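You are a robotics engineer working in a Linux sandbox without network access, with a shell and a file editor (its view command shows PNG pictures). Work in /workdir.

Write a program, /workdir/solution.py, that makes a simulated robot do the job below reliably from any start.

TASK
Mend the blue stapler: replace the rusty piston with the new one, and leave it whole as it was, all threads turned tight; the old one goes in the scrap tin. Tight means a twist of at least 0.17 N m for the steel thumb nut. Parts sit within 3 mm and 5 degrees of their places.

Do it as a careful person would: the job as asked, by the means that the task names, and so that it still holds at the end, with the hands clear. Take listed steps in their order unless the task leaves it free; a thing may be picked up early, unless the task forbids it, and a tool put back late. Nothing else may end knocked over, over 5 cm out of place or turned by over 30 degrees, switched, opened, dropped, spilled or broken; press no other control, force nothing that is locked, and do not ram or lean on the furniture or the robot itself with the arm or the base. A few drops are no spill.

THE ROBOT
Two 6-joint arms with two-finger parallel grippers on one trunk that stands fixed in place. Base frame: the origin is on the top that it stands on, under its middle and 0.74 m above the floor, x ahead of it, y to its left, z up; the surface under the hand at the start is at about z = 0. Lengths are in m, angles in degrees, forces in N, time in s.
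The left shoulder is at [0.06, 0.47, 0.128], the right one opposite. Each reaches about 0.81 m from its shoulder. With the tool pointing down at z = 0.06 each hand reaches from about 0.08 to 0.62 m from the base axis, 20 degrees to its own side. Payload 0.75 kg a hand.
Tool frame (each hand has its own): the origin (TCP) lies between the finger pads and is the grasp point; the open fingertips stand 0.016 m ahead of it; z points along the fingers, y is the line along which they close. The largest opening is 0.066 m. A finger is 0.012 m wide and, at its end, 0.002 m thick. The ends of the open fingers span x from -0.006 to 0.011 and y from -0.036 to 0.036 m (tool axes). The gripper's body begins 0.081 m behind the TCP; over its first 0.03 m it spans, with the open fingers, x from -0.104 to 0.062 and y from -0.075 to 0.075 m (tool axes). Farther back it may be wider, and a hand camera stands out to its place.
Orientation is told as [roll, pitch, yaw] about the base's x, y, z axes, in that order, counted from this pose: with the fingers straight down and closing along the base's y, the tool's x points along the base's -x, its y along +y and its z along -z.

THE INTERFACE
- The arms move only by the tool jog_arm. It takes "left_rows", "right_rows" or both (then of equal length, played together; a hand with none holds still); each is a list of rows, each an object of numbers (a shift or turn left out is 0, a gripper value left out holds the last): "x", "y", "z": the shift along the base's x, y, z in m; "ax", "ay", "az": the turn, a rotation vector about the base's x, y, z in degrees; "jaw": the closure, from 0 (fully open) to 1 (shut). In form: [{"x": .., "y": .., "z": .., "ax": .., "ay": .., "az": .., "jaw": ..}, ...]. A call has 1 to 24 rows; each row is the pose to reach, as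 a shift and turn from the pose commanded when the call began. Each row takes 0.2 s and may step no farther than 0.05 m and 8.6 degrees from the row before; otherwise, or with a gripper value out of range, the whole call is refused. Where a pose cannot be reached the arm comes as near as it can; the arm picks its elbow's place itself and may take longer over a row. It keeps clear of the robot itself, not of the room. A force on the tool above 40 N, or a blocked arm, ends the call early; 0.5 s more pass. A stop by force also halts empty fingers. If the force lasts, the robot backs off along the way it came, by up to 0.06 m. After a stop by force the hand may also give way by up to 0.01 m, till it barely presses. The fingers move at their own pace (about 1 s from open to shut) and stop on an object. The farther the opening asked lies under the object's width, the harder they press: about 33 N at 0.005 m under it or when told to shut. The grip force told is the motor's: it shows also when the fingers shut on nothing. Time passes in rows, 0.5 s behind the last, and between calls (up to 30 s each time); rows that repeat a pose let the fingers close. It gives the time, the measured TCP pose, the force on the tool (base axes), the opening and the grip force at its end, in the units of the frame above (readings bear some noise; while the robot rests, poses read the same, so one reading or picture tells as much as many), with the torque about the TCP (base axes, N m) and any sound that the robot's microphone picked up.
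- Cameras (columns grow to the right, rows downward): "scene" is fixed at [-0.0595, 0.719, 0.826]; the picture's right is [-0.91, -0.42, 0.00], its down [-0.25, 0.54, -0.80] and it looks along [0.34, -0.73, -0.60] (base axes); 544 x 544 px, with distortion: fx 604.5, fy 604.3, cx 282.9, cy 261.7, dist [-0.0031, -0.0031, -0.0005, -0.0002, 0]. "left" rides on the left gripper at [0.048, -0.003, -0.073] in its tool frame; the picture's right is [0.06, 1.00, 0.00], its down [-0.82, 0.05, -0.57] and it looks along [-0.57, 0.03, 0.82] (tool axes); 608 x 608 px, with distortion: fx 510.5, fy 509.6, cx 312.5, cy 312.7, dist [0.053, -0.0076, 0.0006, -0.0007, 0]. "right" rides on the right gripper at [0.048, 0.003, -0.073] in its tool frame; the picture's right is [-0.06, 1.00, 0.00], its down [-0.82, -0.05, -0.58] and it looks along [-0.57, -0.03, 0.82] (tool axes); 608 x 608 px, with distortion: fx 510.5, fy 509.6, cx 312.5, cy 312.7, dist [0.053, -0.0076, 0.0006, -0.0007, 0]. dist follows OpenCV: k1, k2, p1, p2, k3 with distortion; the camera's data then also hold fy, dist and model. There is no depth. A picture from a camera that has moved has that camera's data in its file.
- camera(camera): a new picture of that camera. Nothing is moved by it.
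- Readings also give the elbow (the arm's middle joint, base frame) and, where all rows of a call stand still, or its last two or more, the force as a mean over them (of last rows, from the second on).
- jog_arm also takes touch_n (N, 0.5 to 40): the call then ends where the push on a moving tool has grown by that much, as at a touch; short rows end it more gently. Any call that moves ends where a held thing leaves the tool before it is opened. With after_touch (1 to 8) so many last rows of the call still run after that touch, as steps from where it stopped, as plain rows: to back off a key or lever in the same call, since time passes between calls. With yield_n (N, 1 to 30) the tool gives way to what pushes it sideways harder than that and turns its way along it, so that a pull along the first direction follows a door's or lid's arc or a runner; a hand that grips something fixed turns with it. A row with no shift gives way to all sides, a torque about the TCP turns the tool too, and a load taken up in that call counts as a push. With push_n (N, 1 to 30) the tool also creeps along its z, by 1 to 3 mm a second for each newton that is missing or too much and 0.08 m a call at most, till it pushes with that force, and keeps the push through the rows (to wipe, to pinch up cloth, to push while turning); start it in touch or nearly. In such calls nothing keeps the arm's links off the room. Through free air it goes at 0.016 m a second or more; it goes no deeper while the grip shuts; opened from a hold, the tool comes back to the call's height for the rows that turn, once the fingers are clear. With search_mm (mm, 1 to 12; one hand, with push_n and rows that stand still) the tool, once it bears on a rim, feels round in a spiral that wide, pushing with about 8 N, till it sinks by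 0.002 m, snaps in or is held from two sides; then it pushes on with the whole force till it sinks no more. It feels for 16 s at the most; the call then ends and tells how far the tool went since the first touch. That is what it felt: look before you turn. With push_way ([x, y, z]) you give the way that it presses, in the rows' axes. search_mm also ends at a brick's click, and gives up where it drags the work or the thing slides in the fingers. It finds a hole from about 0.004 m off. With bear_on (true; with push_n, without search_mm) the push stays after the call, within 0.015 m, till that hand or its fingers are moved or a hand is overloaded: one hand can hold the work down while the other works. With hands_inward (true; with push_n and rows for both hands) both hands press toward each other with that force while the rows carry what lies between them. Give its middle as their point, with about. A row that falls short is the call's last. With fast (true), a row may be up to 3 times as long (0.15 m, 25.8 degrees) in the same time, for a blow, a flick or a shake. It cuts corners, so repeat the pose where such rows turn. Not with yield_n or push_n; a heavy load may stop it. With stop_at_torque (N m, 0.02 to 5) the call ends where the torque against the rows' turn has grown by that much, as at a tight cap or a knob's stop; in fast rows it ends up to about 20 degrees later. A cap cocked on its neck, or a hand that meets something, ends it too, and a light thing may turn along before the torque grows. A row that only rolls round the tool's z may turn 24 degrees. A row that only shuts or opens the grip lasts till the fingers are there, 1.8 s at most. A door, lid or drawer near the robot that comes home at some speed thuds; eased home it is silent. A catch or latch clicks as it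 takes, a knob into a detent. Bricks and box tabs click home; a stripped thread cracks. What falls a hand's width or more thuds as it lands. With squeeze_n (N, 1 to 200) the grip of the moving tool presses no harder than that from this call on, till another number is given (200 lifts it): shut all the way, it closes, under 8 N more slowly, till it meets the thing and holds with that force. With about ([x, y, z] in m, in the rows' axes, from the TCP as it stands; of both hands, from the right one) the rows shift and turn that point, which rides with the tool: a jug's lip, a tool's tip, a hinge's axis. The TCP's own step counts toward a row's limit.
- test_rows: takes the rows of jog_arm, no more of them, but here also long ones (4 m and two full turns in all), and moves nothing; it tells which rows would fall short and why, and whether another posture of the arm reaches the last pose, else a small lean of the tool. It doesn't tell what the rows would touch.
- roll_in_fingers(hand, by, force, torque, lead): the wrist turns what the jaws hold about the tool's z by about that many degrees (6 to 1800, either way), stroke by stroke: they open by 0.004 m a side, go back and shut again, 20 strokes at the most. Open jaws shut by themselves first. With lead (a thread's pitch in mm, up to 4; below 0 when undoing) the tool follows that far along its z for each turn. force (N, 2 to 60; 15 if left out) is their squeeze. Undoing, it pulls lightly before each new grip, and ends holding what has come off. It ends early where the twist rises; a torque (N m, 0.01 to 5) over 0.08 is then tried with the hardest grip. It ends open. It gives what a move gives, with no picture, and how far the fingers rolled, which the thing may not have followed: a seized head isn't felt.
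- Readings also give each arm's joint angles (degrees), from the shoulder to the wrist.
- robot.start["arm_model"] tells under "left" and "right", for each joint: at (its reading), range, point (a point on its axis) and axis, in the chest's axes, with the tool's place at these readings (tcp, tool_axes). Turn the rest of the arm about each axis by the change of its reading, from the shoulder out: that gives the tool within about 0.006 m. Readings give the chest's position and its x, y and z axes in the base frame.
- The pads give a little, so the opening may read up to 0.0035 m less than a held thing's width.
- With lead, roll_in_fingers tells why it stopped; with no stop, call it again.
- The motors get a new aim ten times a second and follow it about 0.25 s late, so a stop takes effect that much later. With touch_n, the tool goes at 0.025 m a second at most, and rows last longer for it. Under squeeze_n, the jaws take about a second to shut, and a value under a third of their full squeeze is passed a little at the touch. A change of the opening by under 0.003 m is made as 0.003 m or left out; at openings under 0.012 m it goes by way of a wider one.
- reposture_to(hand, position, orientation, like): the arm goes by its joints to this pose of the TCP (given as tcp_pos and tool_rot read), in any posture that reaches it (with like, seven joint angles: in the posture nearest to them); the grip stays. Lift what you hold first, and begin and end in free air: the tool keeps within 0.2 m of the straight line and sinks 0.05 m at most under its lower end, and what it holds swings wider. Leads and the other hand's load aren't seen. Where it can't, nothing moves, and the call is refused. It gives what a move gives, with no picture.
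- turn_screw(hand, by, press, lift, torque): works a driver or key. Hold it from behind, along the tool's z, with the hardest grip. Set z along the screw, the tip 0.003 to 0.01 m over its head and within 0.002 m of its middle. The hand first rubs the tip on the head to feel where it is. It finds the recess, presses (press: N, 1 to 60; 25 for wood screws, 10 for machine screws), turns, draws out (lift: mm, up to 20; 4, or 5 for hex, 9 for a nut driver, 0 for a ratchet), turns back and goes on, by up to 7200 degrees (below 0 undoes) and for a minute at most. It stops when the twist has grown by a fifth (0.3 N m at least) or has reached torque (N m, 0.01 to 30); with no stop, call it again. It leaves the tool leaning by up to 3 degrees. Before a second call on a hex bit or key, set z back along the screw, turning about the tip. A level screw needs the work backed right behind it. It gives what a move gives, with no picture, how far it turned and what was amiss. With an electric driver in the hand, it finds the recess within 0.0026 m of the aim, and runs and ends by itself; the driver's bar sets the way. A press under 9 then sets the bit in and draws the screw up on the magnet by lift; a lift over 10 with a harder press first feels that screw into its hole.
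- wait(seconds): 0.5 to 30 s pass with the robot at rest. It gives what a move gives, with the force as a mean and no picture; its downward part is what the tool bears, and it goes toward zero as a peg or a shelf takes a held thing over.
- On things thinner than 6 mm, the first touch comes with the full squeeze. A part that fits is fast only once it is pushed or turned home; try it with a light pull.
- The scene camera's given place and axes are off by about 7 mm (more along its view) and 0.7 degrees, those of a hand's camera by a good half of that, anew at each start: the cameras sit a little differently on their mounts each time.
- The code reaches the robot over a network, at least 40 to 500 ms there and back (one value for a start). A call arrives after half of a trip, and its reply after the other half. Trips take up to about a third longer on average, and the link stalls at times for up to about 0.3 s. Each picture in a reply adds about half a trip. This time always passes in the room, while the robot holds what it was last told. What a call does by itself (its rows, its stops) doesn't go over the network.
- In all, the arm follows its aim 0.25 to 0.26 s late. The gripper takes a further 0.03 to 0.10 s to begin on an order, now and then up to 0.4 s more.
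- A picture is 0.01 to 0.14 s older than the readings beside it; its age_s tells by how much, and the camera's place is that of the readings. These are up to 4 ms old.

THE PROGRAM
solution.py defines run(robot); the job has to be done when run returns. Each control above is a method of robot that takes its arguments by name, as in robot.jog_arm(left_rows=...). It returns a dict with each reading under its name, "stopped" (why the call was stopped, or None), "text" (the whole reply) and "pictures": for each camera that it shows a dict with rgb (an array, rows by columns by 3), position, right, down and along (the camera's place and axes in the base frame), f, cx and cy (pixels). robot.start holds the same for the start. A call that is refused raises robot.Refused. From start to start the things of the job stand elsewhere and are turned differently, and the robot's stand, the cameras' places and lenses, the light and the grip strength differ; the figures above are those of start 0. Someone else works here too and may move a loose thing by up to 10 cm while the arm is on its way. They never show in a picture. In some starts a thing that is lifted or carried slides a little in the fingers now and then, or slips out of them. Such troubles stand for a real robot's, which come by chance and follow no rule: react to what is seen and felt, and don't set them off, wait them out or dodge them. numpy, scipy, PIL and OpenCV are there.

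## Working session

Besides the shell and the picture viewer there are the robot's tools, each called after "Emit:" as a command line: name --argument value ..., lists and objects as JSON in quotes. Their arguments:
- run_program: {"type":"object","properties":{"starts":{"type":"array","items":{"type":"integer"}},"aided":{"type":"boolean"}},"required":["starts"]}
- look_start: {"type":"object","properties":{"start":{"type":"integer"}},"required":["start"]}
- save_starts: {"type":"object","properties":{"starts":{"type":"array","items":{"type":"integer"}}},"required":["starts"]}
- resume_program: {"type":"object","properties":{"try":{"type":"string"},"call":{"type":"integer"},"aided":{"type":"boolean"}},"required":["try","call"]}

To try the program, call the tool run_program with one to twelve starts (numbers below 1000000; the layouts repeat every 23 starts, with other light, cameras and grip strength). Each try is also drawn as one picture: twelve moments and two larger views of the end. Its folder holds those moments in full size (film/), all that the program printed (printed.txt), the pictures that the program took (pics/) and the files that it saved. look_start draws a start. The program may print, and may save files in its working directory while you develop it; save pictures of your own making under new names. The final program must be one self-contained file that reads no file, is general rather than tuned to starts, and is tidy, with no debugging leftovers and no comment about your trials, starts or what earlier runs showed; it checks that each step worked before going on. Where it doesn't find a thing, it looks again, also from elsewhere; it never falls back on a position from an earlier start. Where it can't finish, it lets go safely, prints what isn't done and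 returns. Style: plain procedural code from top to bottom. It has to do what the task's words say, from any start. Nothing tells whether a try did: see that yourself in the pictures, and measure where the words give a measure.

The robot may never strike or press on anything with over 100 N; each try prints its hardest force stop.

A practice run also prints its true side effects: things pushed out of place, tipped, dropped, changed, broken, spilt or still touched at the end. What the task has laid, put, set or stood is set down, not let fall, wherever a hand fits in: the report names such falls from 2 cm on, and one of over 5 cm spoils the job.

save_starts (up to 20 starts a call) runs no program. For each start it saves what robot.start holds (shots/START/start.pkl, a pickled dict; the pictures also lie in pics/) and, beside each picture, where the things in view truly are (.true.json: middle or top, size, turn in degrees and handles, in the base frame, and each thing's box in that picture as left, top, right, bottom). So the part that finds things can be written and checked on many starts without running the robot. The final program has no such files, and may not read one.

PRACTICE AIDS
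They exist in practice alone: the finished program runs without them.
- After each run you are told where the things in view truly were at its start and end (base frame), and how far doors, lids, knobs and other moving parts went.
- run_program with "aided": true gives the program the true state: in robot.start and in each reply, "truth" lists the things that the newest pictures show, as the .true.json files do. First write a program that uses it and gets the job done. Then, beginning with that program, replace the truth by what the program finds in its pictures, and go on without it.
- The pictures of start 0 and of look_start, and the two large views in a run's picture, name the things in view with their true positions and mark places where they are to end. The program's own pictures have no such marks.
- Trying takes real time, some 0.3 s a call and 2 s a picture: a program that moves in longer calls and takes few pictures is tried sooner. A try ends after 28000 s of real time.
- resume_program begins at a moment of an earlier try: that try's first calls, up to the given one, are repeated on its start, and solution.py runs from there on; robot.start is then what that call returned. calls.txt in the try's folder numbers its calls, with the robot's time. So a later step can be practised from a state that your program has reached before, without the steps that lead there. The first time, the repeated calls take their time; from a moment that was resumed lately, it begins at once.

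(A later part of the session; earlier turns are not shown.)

```bash
cd /workdir; cat src/30_match.py src/40_arm.py
```

```text
# ---------------------------------------------------------------- matching shapes to a picture

def camera_pose(picture):
    axes = Rotation.from_matrix(np.array([picture["right"], picture["down"], picture["along"]]).T).as_matrix()
    return pose(1000 * np.array(picture["position"]), axes)


def pixels(picture, points):
    """Where points given in the camera's frame show in its picture."""
    x, y = np.moveaxis(points[..., :2] / np.maximum(points[..., 2:], 1.0), -1, 0)
    k1, k2, p1, p2, k3 = picture.get("dist", np.zeros(5))
    r2 = np.minimum(x * x + y * y, 2.0)
    bulge = 1 + r2 * (k1 + r2 * (k2 + r2 * k3))
    u = x * bulge + 2 * p1 * x * y + p2 * (r2 + 2 * x * x)
    v = y * bulge + 2 * p2 * x * y + p1 * (r2 + 2 * y * y)
    return np.stack([picture["cx"] + picture["f"] * u, picture["cy"] + picture.get("fy", picture["f"]) * v], -1)


def inside(picture, spots, margin=5):
    height, width = picture["rgb"].shape[:2]
    return ((spots > margin) & (spots < np.array([width, height]) - 1 - margin)).all(-1)


def read_at(image, spots):
    grid = spots.reshape(-1, 2).astype(np.float32)
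    count = len(grid)
    grid = np.resize(grid, (count // 1024 + 1, 1024, 2))
    values = cv2.remap(image, grid, None, cv2.INTER_LINEAR, borderMode=cv2.BORDER_REPLICATE)
    return values.reshape(-1, *image.shape[2:])[:count].reshape(spots.shape[:-1] + image.shape[2:])


def last_cover(points, things):
    """The share of the way from each point to the origin at which the last thing is left; 0 where there is none."""
    covered = np.zeros(len(points))
    for form, place in things:
        back = inverse(place)
        local, eye = apply(back, points), back[:3, 3]
        for planes, _ in form["solids"]:
            at_point = local @ planes[:, :3].T + planes[:, 3] + 0.4
            rise = planes[:, :3] @ eye + planes[:, 3] + 0.4 - at_point
            cut = -at_point / np.where(np.abs(rise) < 1e-9, 1e-9, rise)
            enters = np.where(rise <= -1e-9, cut, 0).max(1).clip(0)
            leaves = np.where(rise > -1e-9, cut, 1).min(1).clip(max=1)
            covered = np.maximum(covered, leaves * (enters < leaves))
    return covered


def edges_seen(form, place):
    """A shape's edges together with the flanks of its rods as the camera sees them."""
    edges, eye = [form["edges"]], inverse(place)[:3, 3]
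    for x, y, radius, z0, z1 in form["rods"]:
        away = np.hypot(eye[0] - x, eye[1] - y)
        if away > 1.5 * radius:
            for side in (-1, 1):
                angle = np.arctan2(eye[1] - y, eye[0] - x) + side * np.arccos(radius / away)
                foot = (x + radius * np.cos(angle), y + radius * np.sin(angle))
                edges.append(line((*foot, z0), (*foot, z1), 1.5))
    return np.vstack(edges)


def samples(picture, forms, places, blockers):
    """The edge samples in view: whose they are, their own place, pixel, normal and weight."""
    edges = [edges_seen(form, place) for form, place in zip(forms, places)]
    owner = np.concatenate([np.full(len(e), i) for i, e in enumerate(edges)])
    points = np.vstack([apply(place, e[:, :3]) for e, place in zip(edges, places)])
    along = np.vstack([e[:, 3:6] @ place[:3, :3].T for e, place in zip(edges, places)])
    edges = np.vstack(edges)
    spots = pixels(picture, points)
    along = (pixels(picture, points + 0.1 * along) - spots) * 10 * edges[:, 6:]
    keep = (points[:, 2] > 20) & inside(picture, spots)
    keep[keep] = last_cover(points[keep], list(zip(forms, places)) + blockers) == 0
    normal = unit(along[keep])[:, ::-1] * (-1, 1)
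    weight = np.minimum(np.linalg.norm(along[keep], axis=1) / 8, 1)
    return owner[keep], edges[keep, :3], spots[keep], normal, weight


def edge_maps(picture):
    """For each of eight directions, how far each pixel is from an edge of that direction."""
    if "maps" not in picture:
        soft = cv2.GaussianBlur(np.sqrt(picture["rgb"].astype(np.float32) + 12) * 22, (0, 0), 1.3)
        gx, gy = cv2.Sobel(soft, cv2.CV_32F, 1, 0), cv2.Sobel(soft, cv2.CV_32F, 0, 1)
        found = cv2.Canny(gx.astype(np.int16), gy.astype(np.int16), 11, 22, L2gradient=True) > 0
        angle = np.degrees(np.arctan2(2 * (gx * gy).sum(2), (gx * gx - gy * gy).sum(2))) / 2
        picture["maps"] = np.array([
            cv2.distanceTransform(np.uint8(~(found & (np.abs(wrapped(angle - 22.5 * k, 180)) < 19))), cv2.DIST_L2, 3)
            for k in range(8)])
    return picture["maps"]


def closeness(picture, spots, normal, width):
    """From 0 to 1: how near each spot is to an edge that runs its way."""
    maps = edge_maps(picture)
    way = np.round(np.degrees(np.arctan2(normal[..., 1], normal[..., 0])) / 22.5).astype(int) % 8
    column = np.round(spots[..., 0]).astype(int).clip(0, maps.shape[2] - 1)
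    row = np.round(spots[..., 1]).astype(int).clip(0, maps.shape[1] - 1)
    near = 1 / (1 + (maps[way, row, column] / width) ** 2)
    return np.where(inside(picture, spots, 0), near, 0.25)


def rough_step(picture, spots, normal, weight, slope):
    """Search, in units of the uncertainty, for the step that lays most samples on edges."""
    some = slice(None, None, len(spots) // 220 + 1)
    spots, normal, weight, slope = spots[some], normal[some], weight[some], slope[some]
    _, size, ways = np.linalg.svd(slope.reshape(-1, slope.shape[2]), full_matrices=False)
    size = size / np.sqrt(len(spots))
    ways, size = ways[size > 0.5], size[size > 0.5]
    if not len(size) or size[0] < 1.3:
        return np.zeros(slope.shape[2])
    moves = (slope @ ways.T).reshape(-1, len(size)).T
    random = np.random.default_rng(0)
    tries = random.normal(size=(int(np.clip(150 * size[0], 600, 5000)), len(size))) * 1.3
    tries[0] = 0
    width = np.clip(size[0] / 4, 2, 8)
    for _ in range(7):
        near = closeness(picture, spots + (tries @ moves).reshape(len(tries), -1, 2), normal, width)
        score = near @ weight / weight.sum() - 0.004 * (tries ** 2).sum(1)
        best = tries[np.argsort(-score)[:40]]
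        scatter = random.normal(size=(15 * len(best), len(size))) * np.minimum(0.7 * width / size, 0.6)
        tries = np.vstack([best, np.repeat(best, 15, 0) + scatter])
        width = max(0.7 * width, 1.5)
    return best[0] @ ways


def edge_offsets(picture, spots, normal, reach):
    """How far along its normal each sample is from the picture's edge, and whether there is one."""
    if "soft" not in picture:
        picture["soft"] = cv2.GaussianBlur(picture["rgb"].astype(np.float32), (0, 0), 0.8)
    steps = np.arange(-reach - 1, reach + 1.1, 0.5)
    along = normal[:, ::-1] * (-1, 1)
    across = spots[:, None] + steps[:, None] * normal[:, None]
    colours = sum(read_at(picture["soft"], across + k * along[:, None]) for k in (-2, 0, 2)) / 3
    rise = np.linalg.norm(colours[:, 2:] - colours[:, :-2], axis=2)
    before, at, after, steps = rise[:, :-2], rise[:, 1:-1], rise[:, 2:], steps[2:-2]
    peak = (at >= before) & (at >= after) & (at > 1.5 + 0.012 * colours[:, 2:-2].mean(2))
    merit = peak * np.sqrt(at) * np.exp(-(steps / reach) ** 2)
    pick = np.arange(len(spots)), merit.argmax(1)
    bend = np.minimum(before[pick] - 2 * at[pick] + after[pick], -1e-6)
    return steps[pick[1]] + 0.25 * (before[pick] - after[pick]) / bend, peak[pick]


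def match(picture, forms, places_at, mean, spread, blockers=(), rough=True, noise=1.5):
    """Adjust numbers (mean, with the covariance spread) till the shapes at places_at(numbers) fit the picture.

    Gives the numbers, their new covariance, and for each shape the share of its edges that fit and their amount.
    """
    values, vectors = np.linalg.eigh(spread)
    root = vectors * np.sqrt(values.clip(1e-12))
    step, certainty = np.zeros(len(mean)), np.eye(len(mean))
    for reach in ([0, 0] if rough else []) + [4, 3, 2.5, 2, 2]:
        places = places_at(mean + root @ step)
        owner, points, spots, normal, weight = samples(picture, forms, places, list(blockers))
        if len(spots) < 8:
            return mean, spread, np.zeros(len(forms)), np.zeros(len(forms))
        slope = np.zeros((len(spots), 2, len(mean)))
        for k in range(len(mean)):
            nudged = np.array(places_at(mean + root @ step + 1e-3 * root[:, k]))[owner]
            moved = np.einsum("nij,nj->ni", nudged[:, :3, :3], points) + nudged[:, :3, 3]
            slope[:, :, k] = (pixels(picture, moved) - spots) / 1e-3
        if reach == 0:
            scale = 0.3 if step.any() else 1.0
            step = step + scale * rough_step(picture, spots, normal, weight, scale * slope)
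            continue
        offset, found = edge_offsets(picture, spots, normal, reach)
        slope = np.einsum("ni,nik->nk", normal, slope)
        change = np.zeros(len(mean))
        for _ in range(4):
            miss = offset - slope @ change
            trust = found * weight / (1 + (miss / (0.4 * reach)) ** 2) / noise ** 2
            certainty = np.eye(len(mean)) + slope.T @ (slope * trust[:, None])
            change = np.linalg.solve(certainty, slope.T @ (trust * offset) - step)
        step = step + change
    amount = np.bincount(owner, weight, len(forms))
    fitting = np.bincount(owner, weight * (found & (np.abs(miss) < 1.2)), len(forms))
    return mean + root @ step, root @ np.linalg.solve(certainty, root.T), fitting / (amount + 1e-9), amount


# ---------------------------------------------------------------- the arm's geometry

JOINTS = [0, 1, 3, 4, 5, 6]
# The calibration: joint zeros, camera mount, what those two miss nearby, the board,
# the stapler's play on it, and how far each part is off its seat (x, y, yaw, z).
ZEROS, MOUNT, NEARBY, PLACE, PLAY = (slice(a, b) for a, b in ((0, 6), (6, 12), (12, 18), (18, 21), (21, 24)))
OFF = {name: slice(24 + 4 * k, 28 + 4 * k) for k, name in enumerate(PARTS)}
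DOUBT = np.array([1.2, 0.7, 0.7, 2.2, 1.0, 2.5, 3, 3, 7, 0.5, 0.5, 0.5, 0.7, 0.7, 0.7, 0.15, 0.15, 0.15,
                  12, 12, 1.2, 0.3, 0.3, 0.15] + 2 * [0.05, 0.05, 0, 0.05] + 4 * [0.2, 0.2, 0.3, 0.05])


def learn_arm(start):
    model = start["arm_model"]["right"]
    chest = pose(1000 * np.array(start["chest position"]), np.array(start["chest axes"]).T)
    S["rest"] = np.array(model["at"])[JOINTS]
    S["limits"] = np.array(model["range"])[JOINTS]
    S["pivots"] = apply(chest, 1000 * np.array(model["point"])[JOINTS])
    S["axes"] = unit(np.array(model["axis"])[JOINTS] @ chest[:3, :3].T)
    axes = Rotation.from_matrix(chest[:3, :3] @ np.array(model["tool_axes"]).T).as_matrix()
    S["tool"] = pose(apply(chest, 1000 * np.array(model["tcp"])), axes)
    S["mount"] = inverse(S["tool"]) @ camera_pose(start["pictures"]["right"])
    S["x"], S["spread"] = np.zeros(len(DOUBT)), np.diag(DOUBT ** 2)
    S["q"] = S["aim"] = S["rest"].copy()
    S["seen from"] = S["tool"]
    S["width"] = 1000 * start["right_width"]


def chain(q):
    """The tool's pose at these joint angles, with each joint's pivot and axis."""
    link, pivots, axes = np.eye(4), [], []
    for pivot, axis, angle in zip(S["pivots"], S["axes"], q - S["rest"]):
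        pivots.append(apply(link, pivot))
        axes.append(link[:3, :3] @ axis)
        about = turn(axis * angle)
        link = link @ pose(pivot - about @ pivot, about)
    return link @ S["tool"], np.array(pivots), np.array(axes)


def angles_for(goal, q):
    """The joint angles near q that bring the tool to a pose, and by how much they miss it."""
    change = np.zeros(6)
    for _ in range(40):
        q = q + change
        tool, pivots, axes = chain(q)
        error = np.r_[goal[:3, 3] - tool[:3, 3], 3 * turn_of(goal @ inverse(tool))]
        if np.linalg.norm(error) < 0.002:
            break
        slope = np.c_[np.radians(np.cross(axes, tool[:3, 3] - pivots)), 3 * axes].T
        change = np.linalg.solve(slope.T @ slope + 0.002 * np.eye(6), slope.T @ error)
        change *= min(1, 20 / np.abs(change).max())
    return q, np.linalg.norm(error)


def hand(x=None, q=None):
    """Where the tool truly is."""
    x = S["x"] if x is None else x
    tool = chain((S["q"] if q is None else q) + x[ZEROS])[0]
    return pose(tool[:3, 3] + x[NEARBY][:3], turn(x[NEARBY][3:]) @ tool[:3, :3])


def readings_for(goal, q=None):
    """The joint readings at which the tool truly has this pose, and by how much they miss it."""
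    x = S["x"]
    goal = pose(goal[:3, 3] - x[NEARBY][:3], turn(-x[NEARBY][3:]) @ goal[:3, :3])
    q, miss = angles_for(goal, (S["q"] if q is None else q) + x[ZEROS])
    return q - x[ZEROS], miss


def lens(x=None):
    """The hand camera's true pose in the tool's frame."""
    return S["mount"] @ small((S["x"] if x is None else x)[MOUNT])


def board(x=None):
    return flat(*(S["x"] if x is None else x)[PLACE])


def stapler(x=None):
    return board(x) @ flat(*(S["x"] if x is None else x)[PLAY])


def toward(place):
    """The heading from the shoulder to a place."""
    way = np.array(place) - S["pivots"][1]
    return np.degrees(np.arctan2(way[1], way[0]))


def seated(name, x=None):
    """A part's pose on the stapler. A nut counts as turned so that the hand comes straight from the shoulder."""
    place = stapler(x) @ pose(PARTS[name]["seat"]) @ flat(*(S["x"] if x is None else x)[OFF[name]])
    return pose(place[:3, 3], turn((0, 0, toward(place[:3, 3]) - 90))) if name in NUTS else place


def proud(name):
    """How far a part on the stapler stands above its seat."""
    return S["x"][OFF[name]][3]


def loosen(part, doubt):
    """Allow for a change in a part of the calibration."""
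    S["spread"][part, part] += np.diag(np.square(doubt))


def forget(name, height, doubt):
    """Begin anew with a part's place on the stapler."""
    S["x"][OFF[name]] = 0, 0, 0, height
    S["spread"][OFF[name], :] = S["spread"][:, OFF[name]] = 0
    loosen(OFF[name], doubt)


def fingers(x=None):
    """The poses of the two fingers in the camera's frame."""
    return [inverse(lens(x)) @ pose((0, side * S["width"] / 2, 0)) for side in (-1, 1)]
```

```bash
cd /workdir; cat src/45_move.py src/50_see.py src/55_room.py
```

```text
# ---------------------------------------------------------------- moving

# A joint comes to rest short of its aim by what it gives under the load and by its friction.
GIVE = np.array([0.0, -1.3, -0.3, 0.0, 0.0, 0.0])
DRAG = np.array([0.13, 0.95, 0.3, 0.1, 0.15, 0.17])
READY = np.array([55.0, 15.0, 70.0, 0.0, 95.0, 0.0])  # a posture with the hand over the board
ROW = ("x", "y", "z", "ax", "ay", "az")
TIP = 16.5  # from the grasp point to the fingertips
HOVER = 35.0  # how far short of a loose part the hand stops to look at it


def note(reply):
    """Take in the readings of a reply, and make sure that a held part is still there."""
    axes = Rotation.from_euler("xyz", reply["right_tool_rot"], degrees=True).as_matrix() @ tool_axes(0)
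    read = pose(1000 * np.array(reply["right_tcp_pos"]), axes)
    S["q"] = angles_for(read, np.array(reply["right_joint angles"])[JOINTS])[0]
    S["width"] = 1000 * reply["right_width"]
    S["twist"] = -np.array(reply["right_ft_torque"]) @ axes[:, 2]
    if reply["stopped"]:
        S["aim"], S["unsure"] = S["q"].copy(), True
    if S["held"] and (S["width"] < PARTS[S["held"]]["width"] - 6 or "left the tool" in (reply["stopped"] or "")):
        name, S["held"], S["aim"], S["unsure"] = S["held"], None, S["q"] + S["give"], True
        raise Mishap(f"the {name} slipped out of the fingers")
    return reply


def commanded():
    return chain(S["aim"])[0]


def restate():
    """Tell the robot its aim outright, where it is not sure that both have the same one."""
    if S["unsure"]:
        aim, S["unsure"] = commanded(), False
        angles = Rotation.from_matrix(aim[:3, :3] @ tool_axes(0)).as_euler("xyz", degrees=True)
        note(S["robot"].reposture_to(hand="right", position=(aim[:3, 3] / 1000).tolist(), orientation=angles.tolist(),
                                     like=np.insert(S["q"], 2, 0).tolist()))


def between(start, end, step=30.0, angle=7.0):
    """Evenly spaced poses on the straight way to end."""
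    shift, about = end[:3, 3] - start[:3, 3], turn_of(end @ inverse(start))
    count = int(max(np.linalg.norm(shift) / step, np.linalg.norm(about) / angle)) + 1
    return [pose(start[:3, 3] + shift * k / count, turn(about * k / count) @ start[:3, :3]) for k in range(1, count + 1)]


def jog(poses, opening=None, **options):
    """One call through poses as the motors read them, with the jaws at an opening."""
    start = commanded()
    steps = [np.r_[(p[:3, 3] - start[:3, 3]) / 1000, turn_of(p @ inverse(start))] for p in poses]
    rows = [dict(zip(ROW, step.tolist())) for step in steps]
    if opening is not None:
        rows = [dict(row, jaw=float(np.clip(1 - opening / 66, 0, 1))) for row in rows]
    reply = S["robot"].jog_arm(right_rows=rows, **options)
    for p in poses:
        S["aim"] = angles_for(p, S["aim"])[0]
    return note(reply)


def play(poses, opening=None, **options):
    """Go through poses in as many rows and calls as it takes, unless something stops the arm."""
    poses = [p for a, b in zip([commanded()] + poses, poses) for p in between(a, b, 45, 8)]
    for first in range(0, len(poses), 24):
        reply = jog(poses[first:first + 24], opening, **options)
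        if reply["stopped"]:
            break
    return reply


def jaws(opening, **options):
    return jog([commanded()], opening, **options)


def pause(seconds=0.5):
    return note(S["robot"].wait(seconds=seconds))


def allowed(q):
    return ((q > S["limits"][:, 0] + 1) & (q < S["limits"][:, 1] - 1)).all()


def angles_along(goal):
    """The joint readings for a goal and the way that each joint turns last when going straight there."""
    q, way = S["q"], np.zeros(6)
    for place in between(hand(), goal):
        before, (q, miss) = q, readings_for(place, q)
        way = np.clip(way + (q - before) / 0.3, -1, 1)
    if miss > 1 or not allowed(q):
        raise Mishap("a place is out of reach")
    return q, way


def move(goal, opening=None, step=30.0):
    """Go straight to a true pose."""
    restate()
    q, way = angles_along(goal)
    end = chain(q + S["give"] + way * DRAG)[0]
    if play(between(commanded(), end, step) + [end], opening)["stopped"]:
        pause(1)
        raise Mishap("the arm was stopped on its way")


def settle(goal, across=0.9, high=1.5, point=(0, 0, TIP)):
    """Work against the joints' friction till a point of the tool is where a goal puts it."""
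    restate()
    for count in range(12):
        error, twist = apply(goal, point) - apply(hand(), point), turn_of(goal @ inverse(hand()))
        ease = max(1, count / 5)
        if np.hypot(*error[:2]) < ease * across and abs(error[2]) < ease * high and np.linalg.norm(twist) < ease * 1.6:
            return
        tool, pivots, axes = chain(S["q"])
        slope = np.c_[np.radians(np.cross(axes, apply(tool, point) - pivots)), axes].T
        weight = np.array([1, 1, 0.5 / high, 0.7, 0.7, 0.7])
        cost = np.array([0.1, 0.1 if abs(error[2]) > high else 30, 0.4, 0.2, 0.1, 0.1])
        slope = slope * weight[:, None]
        need = np.linalg.solve(slope.T @ slope + np.diag(cost ** 2), slope.T @ (weight * np.r_[error, twist]))
        way, wanted = np.clip(need / 0.08, -1, 1), S["q"] + need
        play(2 * [chain(wanted + S["give"] + way * DRAG)[0]])
        S["give"] = S["give"] + np.clip(wanted - S["q"], -0.5, 0.5) * np.array([0.3, 0.8, 0.25, 0.3, 0.25, 0.3])
        S["give"] = np.clip(S["give"], GIVE - DRAG - 0.4, GIVE + DRAG + 0.4)


def roll(by, rise=0.0, **options):
    """Turn the tool about its own axis, while the hand rises a little."""
    start, count = commanded(), int(abs(by) / 23) + 1
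    steps = np.outer(np.arange(1, count + 1) / count, np.r_[0, 0, rise / 1000, start[:3, 2] * by])
    reply = S["robot"].jog_arm(right_rows=[dict(zip(ROW, step.tolist())) for step in steps], **options)
    S["aim"] = angles_for(shifted(start @ flat(0, 0, by), rise * UP), S["aim"] + by * np.eye(6)[5])[0]
    return note(reply)


def circle(radius, point):
    """Swing a point of the tool once round a small level circle, by the two joints that do that most exactly."""
    tool, pivots, axes = chain(S["q"])
    slope = np.radians(np.cross(axes, apply(tool, point) - pivots)).T[:2] * (1, 0, 0, 0, 1, 0)
    ring = rim(radius, 0, step=radius)[:, :2] @ np.linalg.pinv(slope).T
    play([chain(S["aim"] + change)[0] for change in ring] + [commanded()])


def tipped(place, axes):
    """The tool's pose with its fingertips at a place."""
    return pose(np.array(place) - TIP * axes[:, 2], axes)


def tips(tool):
    return apply(tool, (0, 0, TIP))


def easy(goal):
    """Whether the arm reaches a pose with its elbow and wrist well bent, and its joints short of their ends."""
    q, miss = readings_for(goal, READY)
    return miss < 0.1 and q[2] > 28 and abs(q[3]) < 100 and 18 < q[4] < 120 and abs(q[5]) < 160 and allowed(q)


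def eased(goal):
    """A pose, leaned about the fingertips as little as it takes to reach it with ease."""
    axis = turn((0, 0, toward(tips(goal)))) @ (0, -1, 0)
    for lean in range(50):
        leaned = tipped(tips(goal), turn(lean * axis) @ goal[:3, :3])
        if easy(leaned):
            return leaned
    raise Mishap("a place is out of reach")


def aloft(tool):
    """A pose, raised till the hand and its load clear the stapler."""
    level = 238 if S["held"] in PISTONS else 222
    return eased(shifted(tool, (level - tips(tool)[2]) * UP)) if tips(tool)[2] < level - 8 else tool


def travel(goal, opening=None):
    """Go to a pose by way of a height that clears the stapler."""
    swing = np.linalg.norm(turn_of(goal @ inverse(hand())))
    if np.linalg.norm((tips(goal) - tips(hand()))[:2]) > 12 or swing > 25:
        if tips(aloft(hand()))[2] > tips(hand())[2]:
            move(aloft(hand()))
        if swing > 75:
            restate()
            roll(readings_for(aloft(goal), READY)[0][5] - S["aim"][5])
        if aloft(goal) is not goal:
            move(aloft(goal))
    move(goal, opening)


# ---------------------------------------------------------------- seeing

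def plan_view(picture, camera, z, xs, ys):
    """The picture laid onto the plane at height z: colours and whether they are in view; rows run along x."""
    points = np.stack(np.broadcast_arrays(xs[:, None], ys[None, :], z), -1)
    local = apply(inverse(camera), points)
    spots = pixels(picture, local)
    return read_at(picture["rgb"].astype(np.float32), spots), inside(picture, spots, 1) & (local[..., 2] > 20)


def within(points, corners, margin=0.0):
    return ((points >= corners.min(0) - margin) & (points <= corners.max(0) + margin)).all(-1)


def find_board(picture, camera):
    """Place and heading of the brown board with the dark stapler on it, or None."""
    step, half = 6.0, 76
    xs, ys = np.arange(-400, 1100, step), np.arange(-950, 950, step)
    colours, seen = plan_view(picture, camera, BOARD_TOP, xs, ys)
    warmth = (colours[..., 0] - colours[..., 2]) / (colours.sum(-1) + 30)
    brown = np.float32(np.clip((warmth - 0.04) / 0.1, -1, 1) * seen)
    grid = np.stack(np.meshgrid(*2 * [step * np.arange(-half, half + 1)], indexing="ij"), -1)
    best = (0.3, None)
    for yaw in np.arange(-180, 180, 2.0):
        local = grid @ turn((0, 0, yaw))[:2, :2]
        pattern = 2.0 * within(local, BOARD_PLAN) - within(local, BOARD_PLAN, 40) - 3.0 * within(local, PLATE_PLAN)
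        score = cv2.matchTemplate(brown, np.float32(pattern / np.abs(pattern).sum()), cv2.TM_CCORR)
        row, column = np.unravel_index(score.argmax(), score.shape)
        if score.max() > best[0]:
            best = (score.max(), np.array([xs[row + half], ys[column + half], yaw]))
    if best[1] is None:
        return None
    return match(picture, [BOARD, STAPLER], lambda n: 2 * [inverse(camera @ small(n[3:])) @ flat(*n[:3])],
                 np.r_[best[1], np.zeros(6)], np.diag(np.array([9, 9, 1.5, 4, 4, 6, 0.4, 0.4, 0.4]) ** 2))[0][:3]


def snapshot():
    """A picture of the hand camera with the arm at rest. What was known of the nearby error fades with the way gone."""
    pause()
    picture = S["robot"].camera(camera="right")["pictures"]["right"]
    drift()
    return picture


def drift():
    way = inverse(S["seen from"]) @ chain(S["q"])[0]
    kept = np.ones(len(DOUBT))
    kept[NEARBY] = np.exp(-np.linalg.norm(way[:3, 3]) / 150 - np.linalg.norm(turn_of(way)) / 40 - 0.02)
    S["x"], S["seen from"] = S["x"] * kept, chain(S["q"])[0]
    S["spread"] = S["spread"] * np.outer(kept, kept) + np.diag((1 - kept ** 2) * DOUBT ** 2)


def eye(x=None):
    """What takes places in the base frame to the hand camera's frame."""
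    return inverse(hand(x) @ lens(x))


def fixtures(x=None):
    """The things whose places belong to the calibration, by name, as shapes with their poses."""
    found = {"board": (BOARD, board(x)), "stapler": (STAPLER, stapler(x))}
    return found | {name: (LOOSE[name]["upright"], seated(name, x)) for name in S["on"]}


def screens():
    """The fingers and what they hold, as they hide things from the hand camera."""
    held = [(LOOSE[S["held"]]["whole"], inverse(lens()) @ S["in hand"])] if S["held"] else []
    return list(zip(FINGER_BODIES, fingers())) + held


def fit_fingers(picture):
    S["x"], S["spread"], share, _ = match(picture, FINGER_EDGES, fingers, S["x"], S["spread"])
    return share.min() > 0.5


def fit_fixtures(picture):
    """Improve the calibration by a picture, and note which things were seen where they should be."""
    def places_at(x):
        view = eye(x)
        return [view @ place for _, place in fixtures(x).values()]

    forms = [form for form, _ in fixtures().values()]
    x, spread, share, amount = match(picture, forms, places_at, S["x"], S["spread"], screens())
    S["seen"] = []
    if amount.sum() > 20 and share @ amount > 0.5 * amount.sum():
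        S["x"], S["spread"] = x, spread
        S["seen"] = [name for name, a, b in zip(fixtures(), share, amount) if a > 0.55 and b > 8]


def form_of(name, view):
    """The shape to match for a loose thing that has this pose in the camera's frame."""
    return LOOSE[name]["upright" if unit(inverse(view)[:3, 3])[2] > 0.6 else "whole"]


def nudged(place, pivot, six):
    """A pose, shifted and turned about a pivot."""
    return pose(pivot) @ small(six) @ pose(-np.asarray(pivot)) @ place


def fit_held(picture):
    """Find out how the held part lies in the fingers; it may have slid along them or turned about their pads."""
    def places_at(numbers):
        return [inverse(lens()) @ nudged(S["in hand"], (0, 0, 10), numbers)]

    form = form_of(S["held"], places_at(np.zeros(6))[0])
    for doubt in 1, 3:
        spread = np.diag(np.square([2 * doubt, 0.5, 2 * doubt, 0.7, 4 * doubt, 1]))
        numbers, _, share, _ = match(picture, [form], places_at, np.zeros(6), spread, screens()[:2])
        if share[0] > 0.6:
            S["in hand"] = lens() @ places_at(numbers)[0]
            S["seen"].append(S["held"])
            return


def fit_blade(picture):
    """Find out by the end of its blade how the held piston is turned about its own axis."""
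    def places_at(numbers):
        return 2 * [inverse(lens()) @ S["in hand"] @ nudged(np.eye(4), (0, 0, 53), numbers)]

    spread, best = np.diag(np.square([0.3, 0.3, 0.3, 1, 1, 8])), (0.65, np.zeros(6))
    for spin in range(-90, 90, 15):
        numbers = spin * np.eye(6)[5]
        for rough in True, False:
            numbers, _, share, amount = match(picture, [BLADE, UPRIGHT_PISTON], places_at, numbers, spread,
                                              screens()[:2] + [(STAPLER, eye() @ stapler())], rough, 0.7)
        merit = share[0] - min(abs(numbers[5]) / 100, 0.1)
        if amount[0] > 6 and share[1] > 0.6 and merit > best[0]:
            best = (merit, numbers)
    S["in hand"] = lens() @ places_at(best[1])[0]


def look(blade=False):
    """Take a picture and bring the calibration and the held part's place up to date."""
    picture = snapshot()
    fit_fixtures(picture)
    if S["held"]:
        fit_held(picture)
    if S["held"] == "new piston" and blade:
        fit_blade(picture)
    return picture


# ---------------------------------------------------------------- room for the hand

def surroundings(but=None):
    """All that stands about, as shapes with their poses."""
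    lying = [(LOOSE[name]["whole"], board() @ place) for name, place in S["lying"].items() if name != but]
    return list(fixtures().values()) + lying + [(GROUND, board()), (TRUNK, np.eye(4))]


def floor(spots, but=None):
    """The height of what lies uppermost at spots on the board."""
    above = inverse(board() @ pose((0, 0, 1e5)))
    points = np.c_[spots[:, :2], np.full(len(spots), -1e5 - 10)]
    return (1e5 + 10) * last_cover(points, [(form, above @ place) for form, place in surroundings(but)]) - 9.6


def gap(points, things):
    """How far the points keep from the things."""
    return min((apply(inverse(place), points) @ planes[:, :3].T + planes[:, 3]).max(1).min()
               for form, place in things for planes, _ in form["solids"])


def roomy(tool, opening):
    """Whether the open hand can come down to a pose and rise from it."""
    finger, things = FINGER_POINTS + (0, opening / 2, 0), surroundings()
    return easy(tool) and all(
        gap(apply(shifted(tool, shift), BODY_POINTS), things) > 5
        and gap(apply(shifted(tool, shift), np.vstack([finger, finger * (1, -1, 1)])), things) > 0.8
        for shift in (0 * UP, -HOVER * tool[:3, 2], 25 * UP, 60 * UP, 110 * UP))


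def corners_of(name, place):
    forms = [LOOSE[name]["whole"]] + [BLADE] * (name in PISTONS)
    return apply(place, np.vstack([corners for form in forms for _, corners in form["solids"]]))


def resting(name, spot, yaw, pitch):
    """The pose of a thing that rests on a spot."""
    place = pose(axes=turn((0, 0, yaw)) @ turn((pitch, 0, 0)))
    corners = corners_of(name, place)
    return shifted(place, spot - np.r_[(corners.min(0) + corners.max(0))[:2] / 2, corners[:, 2].min()])
```

```bash
cd /workdir; cat src/57_search.py; cat src/60_steps.py
```

```text
# ---------------------------------------------------------------- finding loose things

RESTING, ASKEW = (3, 3, 0.3, 0.3, 0.3, 3), (3, 3, 3, 6, 6, 6)  # the doubts about a loose thing's pose


def in_view(but=None):
    """All that stands about, with its poses in the hand camera's frame."""
    view = eye()
    return [(form, view @ place) for form, place in surroundings(but)]


def fit_loose(picture, name, place, doubt):
    """Match a thing near a pose on the board. Gives the fit's merit, above 0 where it is good, and the pose."""
    view, middle = eye() @ board(), apply(place, LOOSE[name]["middle"] * UP)
    numbers, _, share, amount = match(picture, [form_of(name, view @ place)], lambda n: [view @ nudged(place, middle, n)],
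                                      np.zeros(6), np.diag(np.square(doubt)), screens() + in_view(name))
    return (share[0] - 0.65) * amount[0] * (amount[0] > 12), nudged(place, middle, numbers)


def unexplained(picture, name, place):
    """Whether the edges of a thing at a pose are mostly other ones than those of the things that are known."""
    view = eye() @ board() @ place
    own = samples(picture, [form_of(name, view)], [view], screens())[2]
    known = samples(picture, *zip(*in_view(name)), screens())[2]
    return not len(known) or np.mean(np.linalg.norm(own[:, None] - known, axis=2).min(1) > 4) > 0.5


def guesses(name, near, radius):
    """The ways in which a lost thing may lie near a spot: a kind, an attitude, places for it and a doubt."""
    spots = block((-radius, radius), (-radius, radius), (0, 0), 3) + near
    spots[:, 2] = floor(spots, name)
    spots = spots[spots[:, 2] < 200]
    for pitch in LOOSE[name]["rests"]:
        for yaw in np.arange(-90, 270 if pitch % 180 else 90, 7.5) if pitch % 180 or name in ("cover", "tin") else [0]:
            yield pitch, resting(name, np.zeros(3), yaw, pitch), spots, RESTING
    guides = [(*PARTS[name]["seat"], PARTS[name]["entry"])] if name in PARTS else []
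    for x, y, low, high in guides + [(*hole, 20, 20) for hole in HOLES if name == "new piston"]:
        if np.abs(near[:2] - (x, y)).max() < radius + 25:
            yield (y, 0), np.eye(4), block((x, x), (y, y), (low, high), 2), RESTING
            for lean in block((-21, 21), (-21, 21), (0, 0), 7):
                yield (y, 1), pose(axes=turn(lean)), block((x - 9, x + 9), (y - 9, y + 9), (low, high), 3), ASKEW


def best_fit(picture, name, near, radius):
    """The pose near a spot of the board at which a thing fits a picture best, or None."""
    view, found = eye() @ board(), {}
    for kind, attitude, places, doubt in guesses(name, near, radius):
        places = places[inside(picture, pixels(picture, apply(view, places + apply(attitude, LOOSE[name]["middle"] * UP))))]
        if len(places):
            typical = view @ shifted(attitude, places[np.linalg.norm(places - places.mean(0), axis=1).argmin()])
            _, points, _, normal, _ = samples(picture, [form_of(name, typical)], [typical], [])
            some = slice(None, None, len(points) // 40 + 1)
            spots = pixels(picture, apply(view, apply(attitude, points[some]) + places[:, None]))
            score = closeness(picture, spots, normal[some], 3).sum(1) / (len(normal[some]) + 1)
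            found.setdefault(kind, []).extend(
                (score[k], shifted(attitude, places[k]), doubt) for k in np.argsort(-score)[:30])
    best = (0, None)
    for options in found.values():
        options.sort(key=lambda option: -option[0])
        for _ in range(4):
            if options:
                _, guess, doubt = options[0]
                options = [option for option in options if np.linalg.norm((option[1] - guess)[:3, 3]) > 8]
                merit, place = fit_loose(picture, name, guess, doubt)
                if merit > best[0] and unexplained(picture, name, place):
                    best = (merit, place)
    return best[1]


def look_at(spot, yaw):
    """Take a picture of a spot on the board from above the stapler's height, as steeply as the arm allows."""
    target = apply(board(), np.r_[spot[:2], min(floor(spot[None])[0], COVER_TOP)])
    for lean in range(-30, 35, 5):
        tool = tipped(240 * UP, board()[:3, :3] @ tool_axes(yaw, lean))
        start, ray = apply(tool @ lens(), (0, 0, 0)), (tool @ lens())[:3, :3] @ (0, -0.15, 1)
        tool = shifted(tool, target - start - ray * (target - start)[2] / ray[2])
        if easy(tool):
            travel(tool, None if S["held"] else 66)
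            break
    return look()


def search(name, near):
    """Look for a thing from ever farther round a spot of the board, till two pictures agree on it."""
    spots = sorted(block((-220, 100), (-380, 220), (0, 0), 120), key=lambda spot: np.linalg.norm((spot - near)[:2]))
    for yaw in 90, 60:
        for spot in [np.array(near), *spots]:
            place = best_fit(look_at(spot, yaw), name, spot, 150)
            if place is not None:
                middle = corners_of(name, place).mean(0)
                place = best_fit(look_at(middle, 150 - yaw), name, middle, 24)
            if place is not None:
                S["lying"][name] = place
                return
    raise Unfinished(f"the {name} was not found")


def still_there(picture, name):
    """Whether a loose thing lies where it is thought to; else its place is forgotten."""
    place = S["lying"].pop(name)
    for doubt in RESTING, ASKEW:
        merit, fitted = fit_loose(picture, name, place, doubt)
        if merit > 0:
            S["lying"][name] = fitted
            return True
    return False


# ---------------------------------------------------------------- taking and putting

PARKING = {"valve": (-120, -175), "near nut": (-120, -120), "far nut": (-120, -70), "cover": (-120, 20)}
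STRIP = [(-120, y) for y in range(-190, 100, 20)]  # further places beside the stapler


def over_stapler(x, y, z, yaw, lean):
    return eased(stapler() @ pose((x, y, z), tool_axes(yaw, lean)))


def survey():
    """Find the board and calibrate the arm by looking at it from several sides."""
    picture = S["robot"].start["pictures"]["scene"]
    S["x"][PLACE] = find_board(picture, camera_pose(picture))
    restate()
    picture = snapshot()
    fit_fingers(picture)
    fit_fixtures(picture)
    missing = {"board", "cover", *NUTS}
    for view in (-30, -130, 310, 0, 10), (-20, -70, 270, 60, 15), (0, -30, 250, 90, 18), (-20, -34, 250, 20, 0):
        move(over_stapler(*view))
        look()
        missing -= set(S["seen"])
    if missing:
        raise Unfinished("the stapler was not found")


def where(name):
    return seated(name) if name in S["on"] else board() @ S["lying"][name]


def usual_grip(name, aside=-1.5):
    """The tool's pose in the frame of a part that it holds. The wrist leans back as far as it must at the seat."""
    part = PARTS[name]
    top = seated(name)
    top[2, 3] = max(part["entry"], HEAD_TOP) + 6
    for lean in np.arange(18 if name == "new piston" else 0, 40, 0.5):
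        grip = tipped(part["tips"] * UP, tool_axes(90, lean)) @ pose((aside, 0, 0))
        if easy(top @ grip):
            return grip
    raise Unfinished(f"the seat of the {name} is out of reach")


def pitches(name):
    """The pitches at which a part may be set down, each with its rank; upright comes first."""
    return [(rank, side * pitch) for rank, pitch in enumerate((0,) * (name == "new piston") + LOOSE[name]["rests"])
            for side in ((1, -1) if pitch % 180 else (1,))]


def odd_grip(name):
    """The grip on a part, however it lies, that has room and lets it be set down most nearly upright."""
    place, middle, options = where(name), LOOSE[name]["middle"] * UP, []
    ground = floor(apply(S["lying"][name], [middle]), name)[0]
    for lean in range(-180, 180, 5):
        rests = [(rank, abs(wrapped(lean + pitch))) for rank, pitch in pitches(name)]
        later = min(100 * rank + 0.3 * slant + 4 * max(slant - 45, 0) for rank, slant in rests)
        for spin in range(0, 360, 180 if name == "cover" else 15):
            tool = place @ flat(0, 0, spin) @ tipped(middle, tool_axes(90, lean)) @ pose((-3, 0, 4.5))
            if tool[2, 2] < -0.5 and abs(tool[2, 1]) < 0.45:
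                tool = shifted(tool, np.clip(ground + 1.5 - apply(tool, FINGER_POINTS)[:, 2].min(), 0, 3.5) * UP)
                aside = abs(wrapped(heading(tool) - 180 - toward(place[:3, 3])))
                cost = later + 0.3 * (180 - tilt(tool)) + 100 * abs(tool[2, 1]) - 4 * tool[2, 0] + 0.03 * aside
                options.append((cost, spin, tool))
    for _, spin, tool in sorted(options, key=lambda option: option[0]):
        if roomy(tool, PARTS[name]["opening"]):
            S["lying"][name] = S["lying"][name] @ flat(0, 0, spin)
            return inverse(where(name)) @ tool
    raise Unfinished(f"the {name} lies where the hand cannot take it")


def shut(name, squeeze):
    """Close the fingers on a part, with the arm at ease."""
    rest = chain(S["q"] + S["give"] + (0, 0.6, 0, 0, 0, 0))[0]
    play([commanded(), rest], 0, squeeze_n=squeeze)
    if abs(S["width"] - PARTS[name]["width"]) > 3:
        raise Mishap(f"the fingers missed the {name}")


def confirm(name):
    """Look whether a part is where it is thought to be."""
    picture = look()
    if name not in S["on"] and not still_there(picture, name):
        raise Mishap(f"the {name} is not where it was")


def come_to(name, grip):
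    """Bring the open fingers round a part."""
    tool = where(name) @ grip
    back = (212 - tips(tool)[2]) * UP if name in S["on"] else -HOVER * tool[:3, 2]
    travel(eased(shifted(tool, back)), PARTS[name]["opening"])
    confirm(name)
    move(where(name) @ grip, step=8)
    confirm(name)
    settle(where(name) @ grip)


def foot():
    """The pose of the held part."""
    return hand() @ S["in hand"]


def holding(place):
    """The tool's pose that puts the held part at a place."""
    return place @ inverse(S["in hand"])


def lift(name):
    """Grip a part, raise it clear of what guides it and make sure that it came along."""
    part, place = PARTS[name], where(name)
    shut(name, part["squeeze"])
    S["held"], S["in hand"] = name, inverse(hand()) @ place
    S["on"] = [other for other in S["on"] if other != name]
    S["lying"].pop(name, None)
    if place[2, 3] > 85:
        rise = max(part["entry"] + 10 - place[2, 3], HEAD_TOP + 10 - place[2, 3], 15)
    else:
        rise = 55 if name in PISTONS else 20
    move(shifted(hand(), rise * UP), step=6)
    look(blade=True)
    if foot()[2, 3] < place[2, 3] + rise - 13:
        S["held"] = None
        raise Mishap(f"the {name} did not come along")


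def release(name):
    """Open the fingers and draw them up and off."""
    S["held"] = None
    jaws(PARTS[name]["opening"])
    move(shifted(hand(), 25 * UP), step=10)


def berths(name):
    """The free poses on the board for setting the held part down, the best first."""
    spots = [S["lying"]["tin"][:2, 3]] if name == "old piston" else [PARKING.get(name, STRIP[0]), *STRIP]
    for _, pitch in pitches(name):
        limit = 80 if name == "new piston" else 55
        if tilt(pose(axes=turn((pitch + 180, 0, 0))) @ inverse(S["in hand"])) < limit:
            for spot in HOLES if name == "new piston" and pitch == 0 else spots:
                ground = floor(np.array([spot]))[0]
                for yaw in sorted(range(-180, 180, 10), key=abs):
                    place = resting(name, np.r_[spot, ground], yaw, pitch)
                    corners = corners_of(name, place)
                    around = block(*zip(corners.min(0)[:2] - 10, corners.max(0)[:2] + 10), (0, 0), 4)
                    if ground > BLOCK_TOP - 1 and spot in HOLES:
                        yield flat(*spot, yaw, 20)
                    elif ground < 20 and np.ptp(floor(around)) < 1:
                        yield place


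def park(name):
    """Set the held part down at a free place, as nearly upright as the grip allows."""
    place = next((place for place in berths(name) if roomy(holding(board() @ place), PARTS[name]["opening"])), None)
    if place is None:
        raise Unfinished(f"there is no place to put the {name} down")
    in_block = name == "new piston" and tilt(place) < 1
    travel(holding(shifted(board() @ place, (62 if in_block else 20) * UP)))
    look()
    if in_block:
        settle(holding(shifted(board() @ place, 48 * UP)), 0.8, 2.5, S["in hand"][:3, 3])
        sink(board() @ place)
    else:
        for beyond in 5, 9, 13:
            move(holding(shifted(board() @ place, -beyond * UP)), step=8)
            if foot()[2, 3] < place[2, 3] + 2:
                break
    place[:2, 3] = apply(inverse(board()), foot()[:3, 3])[:2]
    S["lying"][name] = place if tilt(place) > 1 or name in ("cover", "new piston") else pose(place[:3, 3])
    release(name)
    confirm(name)


def scrap():
    """Lay the held piston into the tin: its blade touches down first, then it leans over between slack fingers."""
    tin = board() @ S["lying"]["tin"]
    travel(tin @ pose((0, 10, 140), tool_axes(90, -30)))
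    if not still_there(look(), "tin"):
        search("tin", apply(inverse(board()), tin[:3, 3]))
        return scrap()
    tin = board() @ S["lying"]["tin"]
    blade = apply(tin, (0, -38, 4))
    touch = shifted(hand(), blade - foot()[:3, 3])
    move(shifted(touch, -3 * UP), step=12)
    jaws(0, squeeze_n=5)
    S["held"] = None
    arm = apply(touch, (1.5, 0, 9.5)) - blade
    upright = np.degrees(np.arccos(unit(arm)[2]))
    for angle in 45, 55, 65, 72:
        move(shifted(touch, 0.96 * turn(tin[:3, 0] * (upright - angle)) @ arm - arm), step=6)
    jaws(26)
    move(shifted(hand(), tin[:3, :3] @ (0, 10, 70)))


def sink(place):
    """Lower the held part to a place, circling where it sticks; tells whether it got there."""
    radius = 1.5
    while foot()[2, 3] > place[2, 3] + 1.2 and radius < 6:
        before = foot()[2, 3]
        move(holding(shifted(place, max(before - place[2, 3] - 14, -5) * UP)), step=4)
        if foot()[2, 3] > max(before - 4, place[2, 3] + 1.2):
            circle(radius, S["in hand"][:3, 3])
            radius += 1
    return foot()[2, 3] < place[2, 3] + 2.5


def put_in(name):
    """Bring the held part into its seat; a nut only onto the end of its thread."""
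    part, height = PARTS[name], THREAD if name in NUTS else 0
    forget(name, height, np.zeros(4))
    if name == "valve":
        S["x"][OFF[name]][:2] = S["x"][OFF["new piston"]][:2]

    def level(z):
        return shifted(seated(name), (z - seated(name)[2, 3]) * UP)

    clear = max(part["entry"], HEAD_TOP)
    if np.linalg.norm(turn_of(usual_grip(name) @ S["in hand"])) > 25:
        raise Mishap(f"the {name} lies askew in the fingers")
    if name in PISTONS:
        travel(eased(holding(shifted(level(clear + 11), -70 * stapler()[:3, 0]))))
        move(eased(holding(level(clear + 11))))
    else:
        travel(eased(holding(level(clear + 16))))
    loosen(PLAY, (0.3, 0.3, 0.2))
    for attempt in range(4):
        look(blade=attempt == 0)
        move(holding(level(part["entry"] + 8)), step=8)
        look()
        settle(holding(level(part["entry"] + 4)), 0.8, 2.5, S["in hand"][:3, 3])
        if sink(seated(name)):
            break
        move(holding(level(part["entry"] + 10)), step=8)
    else:
        raise Mishap(f"the {name} would not go in")
    S["on"].append(name)
    release(name)
    forget(name, height, (0.3, 0.3, 0, 1) if name in NUTS else (0.7, 0.7, 1, 1))
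    loosen(PLAY, (0.5, 0.5, 0.2))
    look()


# ---------------------------------------------------------------- the nuts

def regrip(name, angle, squeeze):
    """Take a new grip on a nut, with the wrist rolled to an angle."""
    if S["width"] < 30:
        jaws(PARTS[name]["opening"])
    restate()
    roll(angle - S["aim"][5])
    loosen(PLAY, (0.5, 0.5, 0.2))
    look()
    q = readings_for(seated(name) @ usual_grip(name, 0))[0]
    settle(hand(q=np.r_[q[:5], S["q"][5]]), 1.4, 2)
    shut(name, squeeze)


def stroke(name, way, **options):
    """Turn a nut by one sweep of the wrist: way is 1 to screw it on and -1 to undo it."""
    regrip(name, -165 * way, 200 if way < 0 and proud(name) < 0.4 else 17)
    before = S["q"][5]
    reply = roll(330 * way, -0.9 * way, **options)
    S["x"][OFF[name]][3] = np.clip(proud(name) - (S["q"][5] - before) / 360, 0, THREAD)
    loosen(OFF[name], (0, 0, 0, 0.4))
    return reply


def unscrew(name):
    come_to(name, usual_grip(name, 0))
    for count in range(12):
        stroke(name, -1)
        if count >= 6 and proud(name) > THREAD - 0.7:
            break
    jaws(PARTS[name]["opening"])
    roll(-S["aim"][5])
    loosen(PLAY, (0.5, 0.5, 0.2))
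    look()
    settle(seated(name) @ usual_grip(name))


def tighten(name):
    """Turn a nut in small steps with the hardest grip, till two steps in a row took enough twist."""
    held = 0
    for _ in range(4):
        regrip(name, -20, 200)
        twist = 0
        for _ in range(6):
            roll(3)
            held, twist = max(held, min(twist, S["twist"])), S["twist"]
            if held > 0.28:
                break
        jaws(PARTS[name]["opening"])
        if held > 0.28:
            break
    return held > 0.22


def screw_on(name):
    come_to(name, usual_grip(name, 0))
    for _ in range(12):
        if stroke(name, 1, stop_at_torque=0.15)["stopped"] and proud(name) < 1:
            break
    tighten(name)
    move(eased(shifted(hand(), 25 * UP)), step=10)
    roll(-S["aim"][5])
    look()


# ---------------------------------------------------------------- the job

def begin(robot):
    S.update({"robot": robot, "on": ["old piston", "valve", "cover", *NUTS], "held": None, "lying": {},
              "give": GIVE, "unsure": True})
    learn_arm(robot.start)
    survey()
    for name in "tin", "new piston":
        search(name, np.r_[BLOCK_PLAN.mean(0), 0] - (60, 0, 0))


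def in_order(name):
    """Whether a loose part is as it should be: the old piston in the tin, any other ready to be taken as usual."""
    place = S["lying"][name]
    if name == "old piston":
        return within(apply(inverse(S["lying"]["tin"]), corners_of(name, place))[:, :2], oblong(-52, 52, -72, 72)).all()
    return tilt(place) < 6 and place[2, 3] < 25 and roomy(where(name) @ usual_grip(name), PARTS[name]["opening"])


def set_in_order(name):
    """Move a loose part, and turn it over where need be, till it is as it should be."""
    for _ in range(5):
        if in_order(name):
            return
        come_to(name, odd_grip(name))
        lift(name)
        park(name)
    raise Unfinished(f"the {name} could not be set right")


def locate(name):
    """Search for a part whose place is not known; it may have fallen back onto its seat."""
    if name not in S["on"] and name not in S["lying"]:
        search(name, apply(inverse(board()), tips(hand())) * (1, 1, 0))
        off = inverse(stapler() @ pose(PARTS[name]["seat"])) @ where(name)
        if np.hypot(*off[:2, 3]) < 2.5 and tilt(off) < 4 and -3 < off[2, 3] < 2 + THREAD * (name in NUTS):
            del S["lying"][name]
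            S["on"].append(name)
            forget(name, max(off[2, 3], 0), (0.7, 0.7, 1, 1))


def take_off(name):
    if name in S["on"]:
        if name in NUTS:
            unscrew(name)
        else:
            come_to(name, usual_grip(name))
        lift(name)
        if name == "old piston":
            move(eased(shifted(hand(), -70 * stapler()[:3, 0])))
            scrap()
            locate(name)
        else:
            park(name)
    set_in_order(name)


def put_on(name):
    if name not in S["on"]:
        set_in_order(name)
        come_to(name, usual_grip(name))
        lift(name)
        put_in(name)
    if name in NUTS:
        screw_on(name)


STEPS = ([(take_off, name) for name in (*NUTS, "cover", "valve", "old piston")]
         + [(put_on, name) for name in ("new piston", "valve", "cover", *NUTS[::-1])])


def let_go():
    """Empty the hand: a held part is set down, anything else is let go where it is."""
    if S["held"]:
        park(S["held"])
    else:
        restate()
        jaws(min(max(S["width"] + 12, 24), 66))


def achieve(step, name):
    """Do a step, and after a mishap take it up again from the state that things are in."""
    for attempt in range(8):
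        try:
            if attempt:
                let_go()
            locate(name)
            return step(name)
        except (Mishap, S["robot"].Refused) as mishap:
            print(f"Mishap: {mishap}.")
    raise Unfinished(f"too much went wrong with the {name}")


def run(robot):
    begin(robot)
    for step, name in STEPS:
        achieve(step, name)
```

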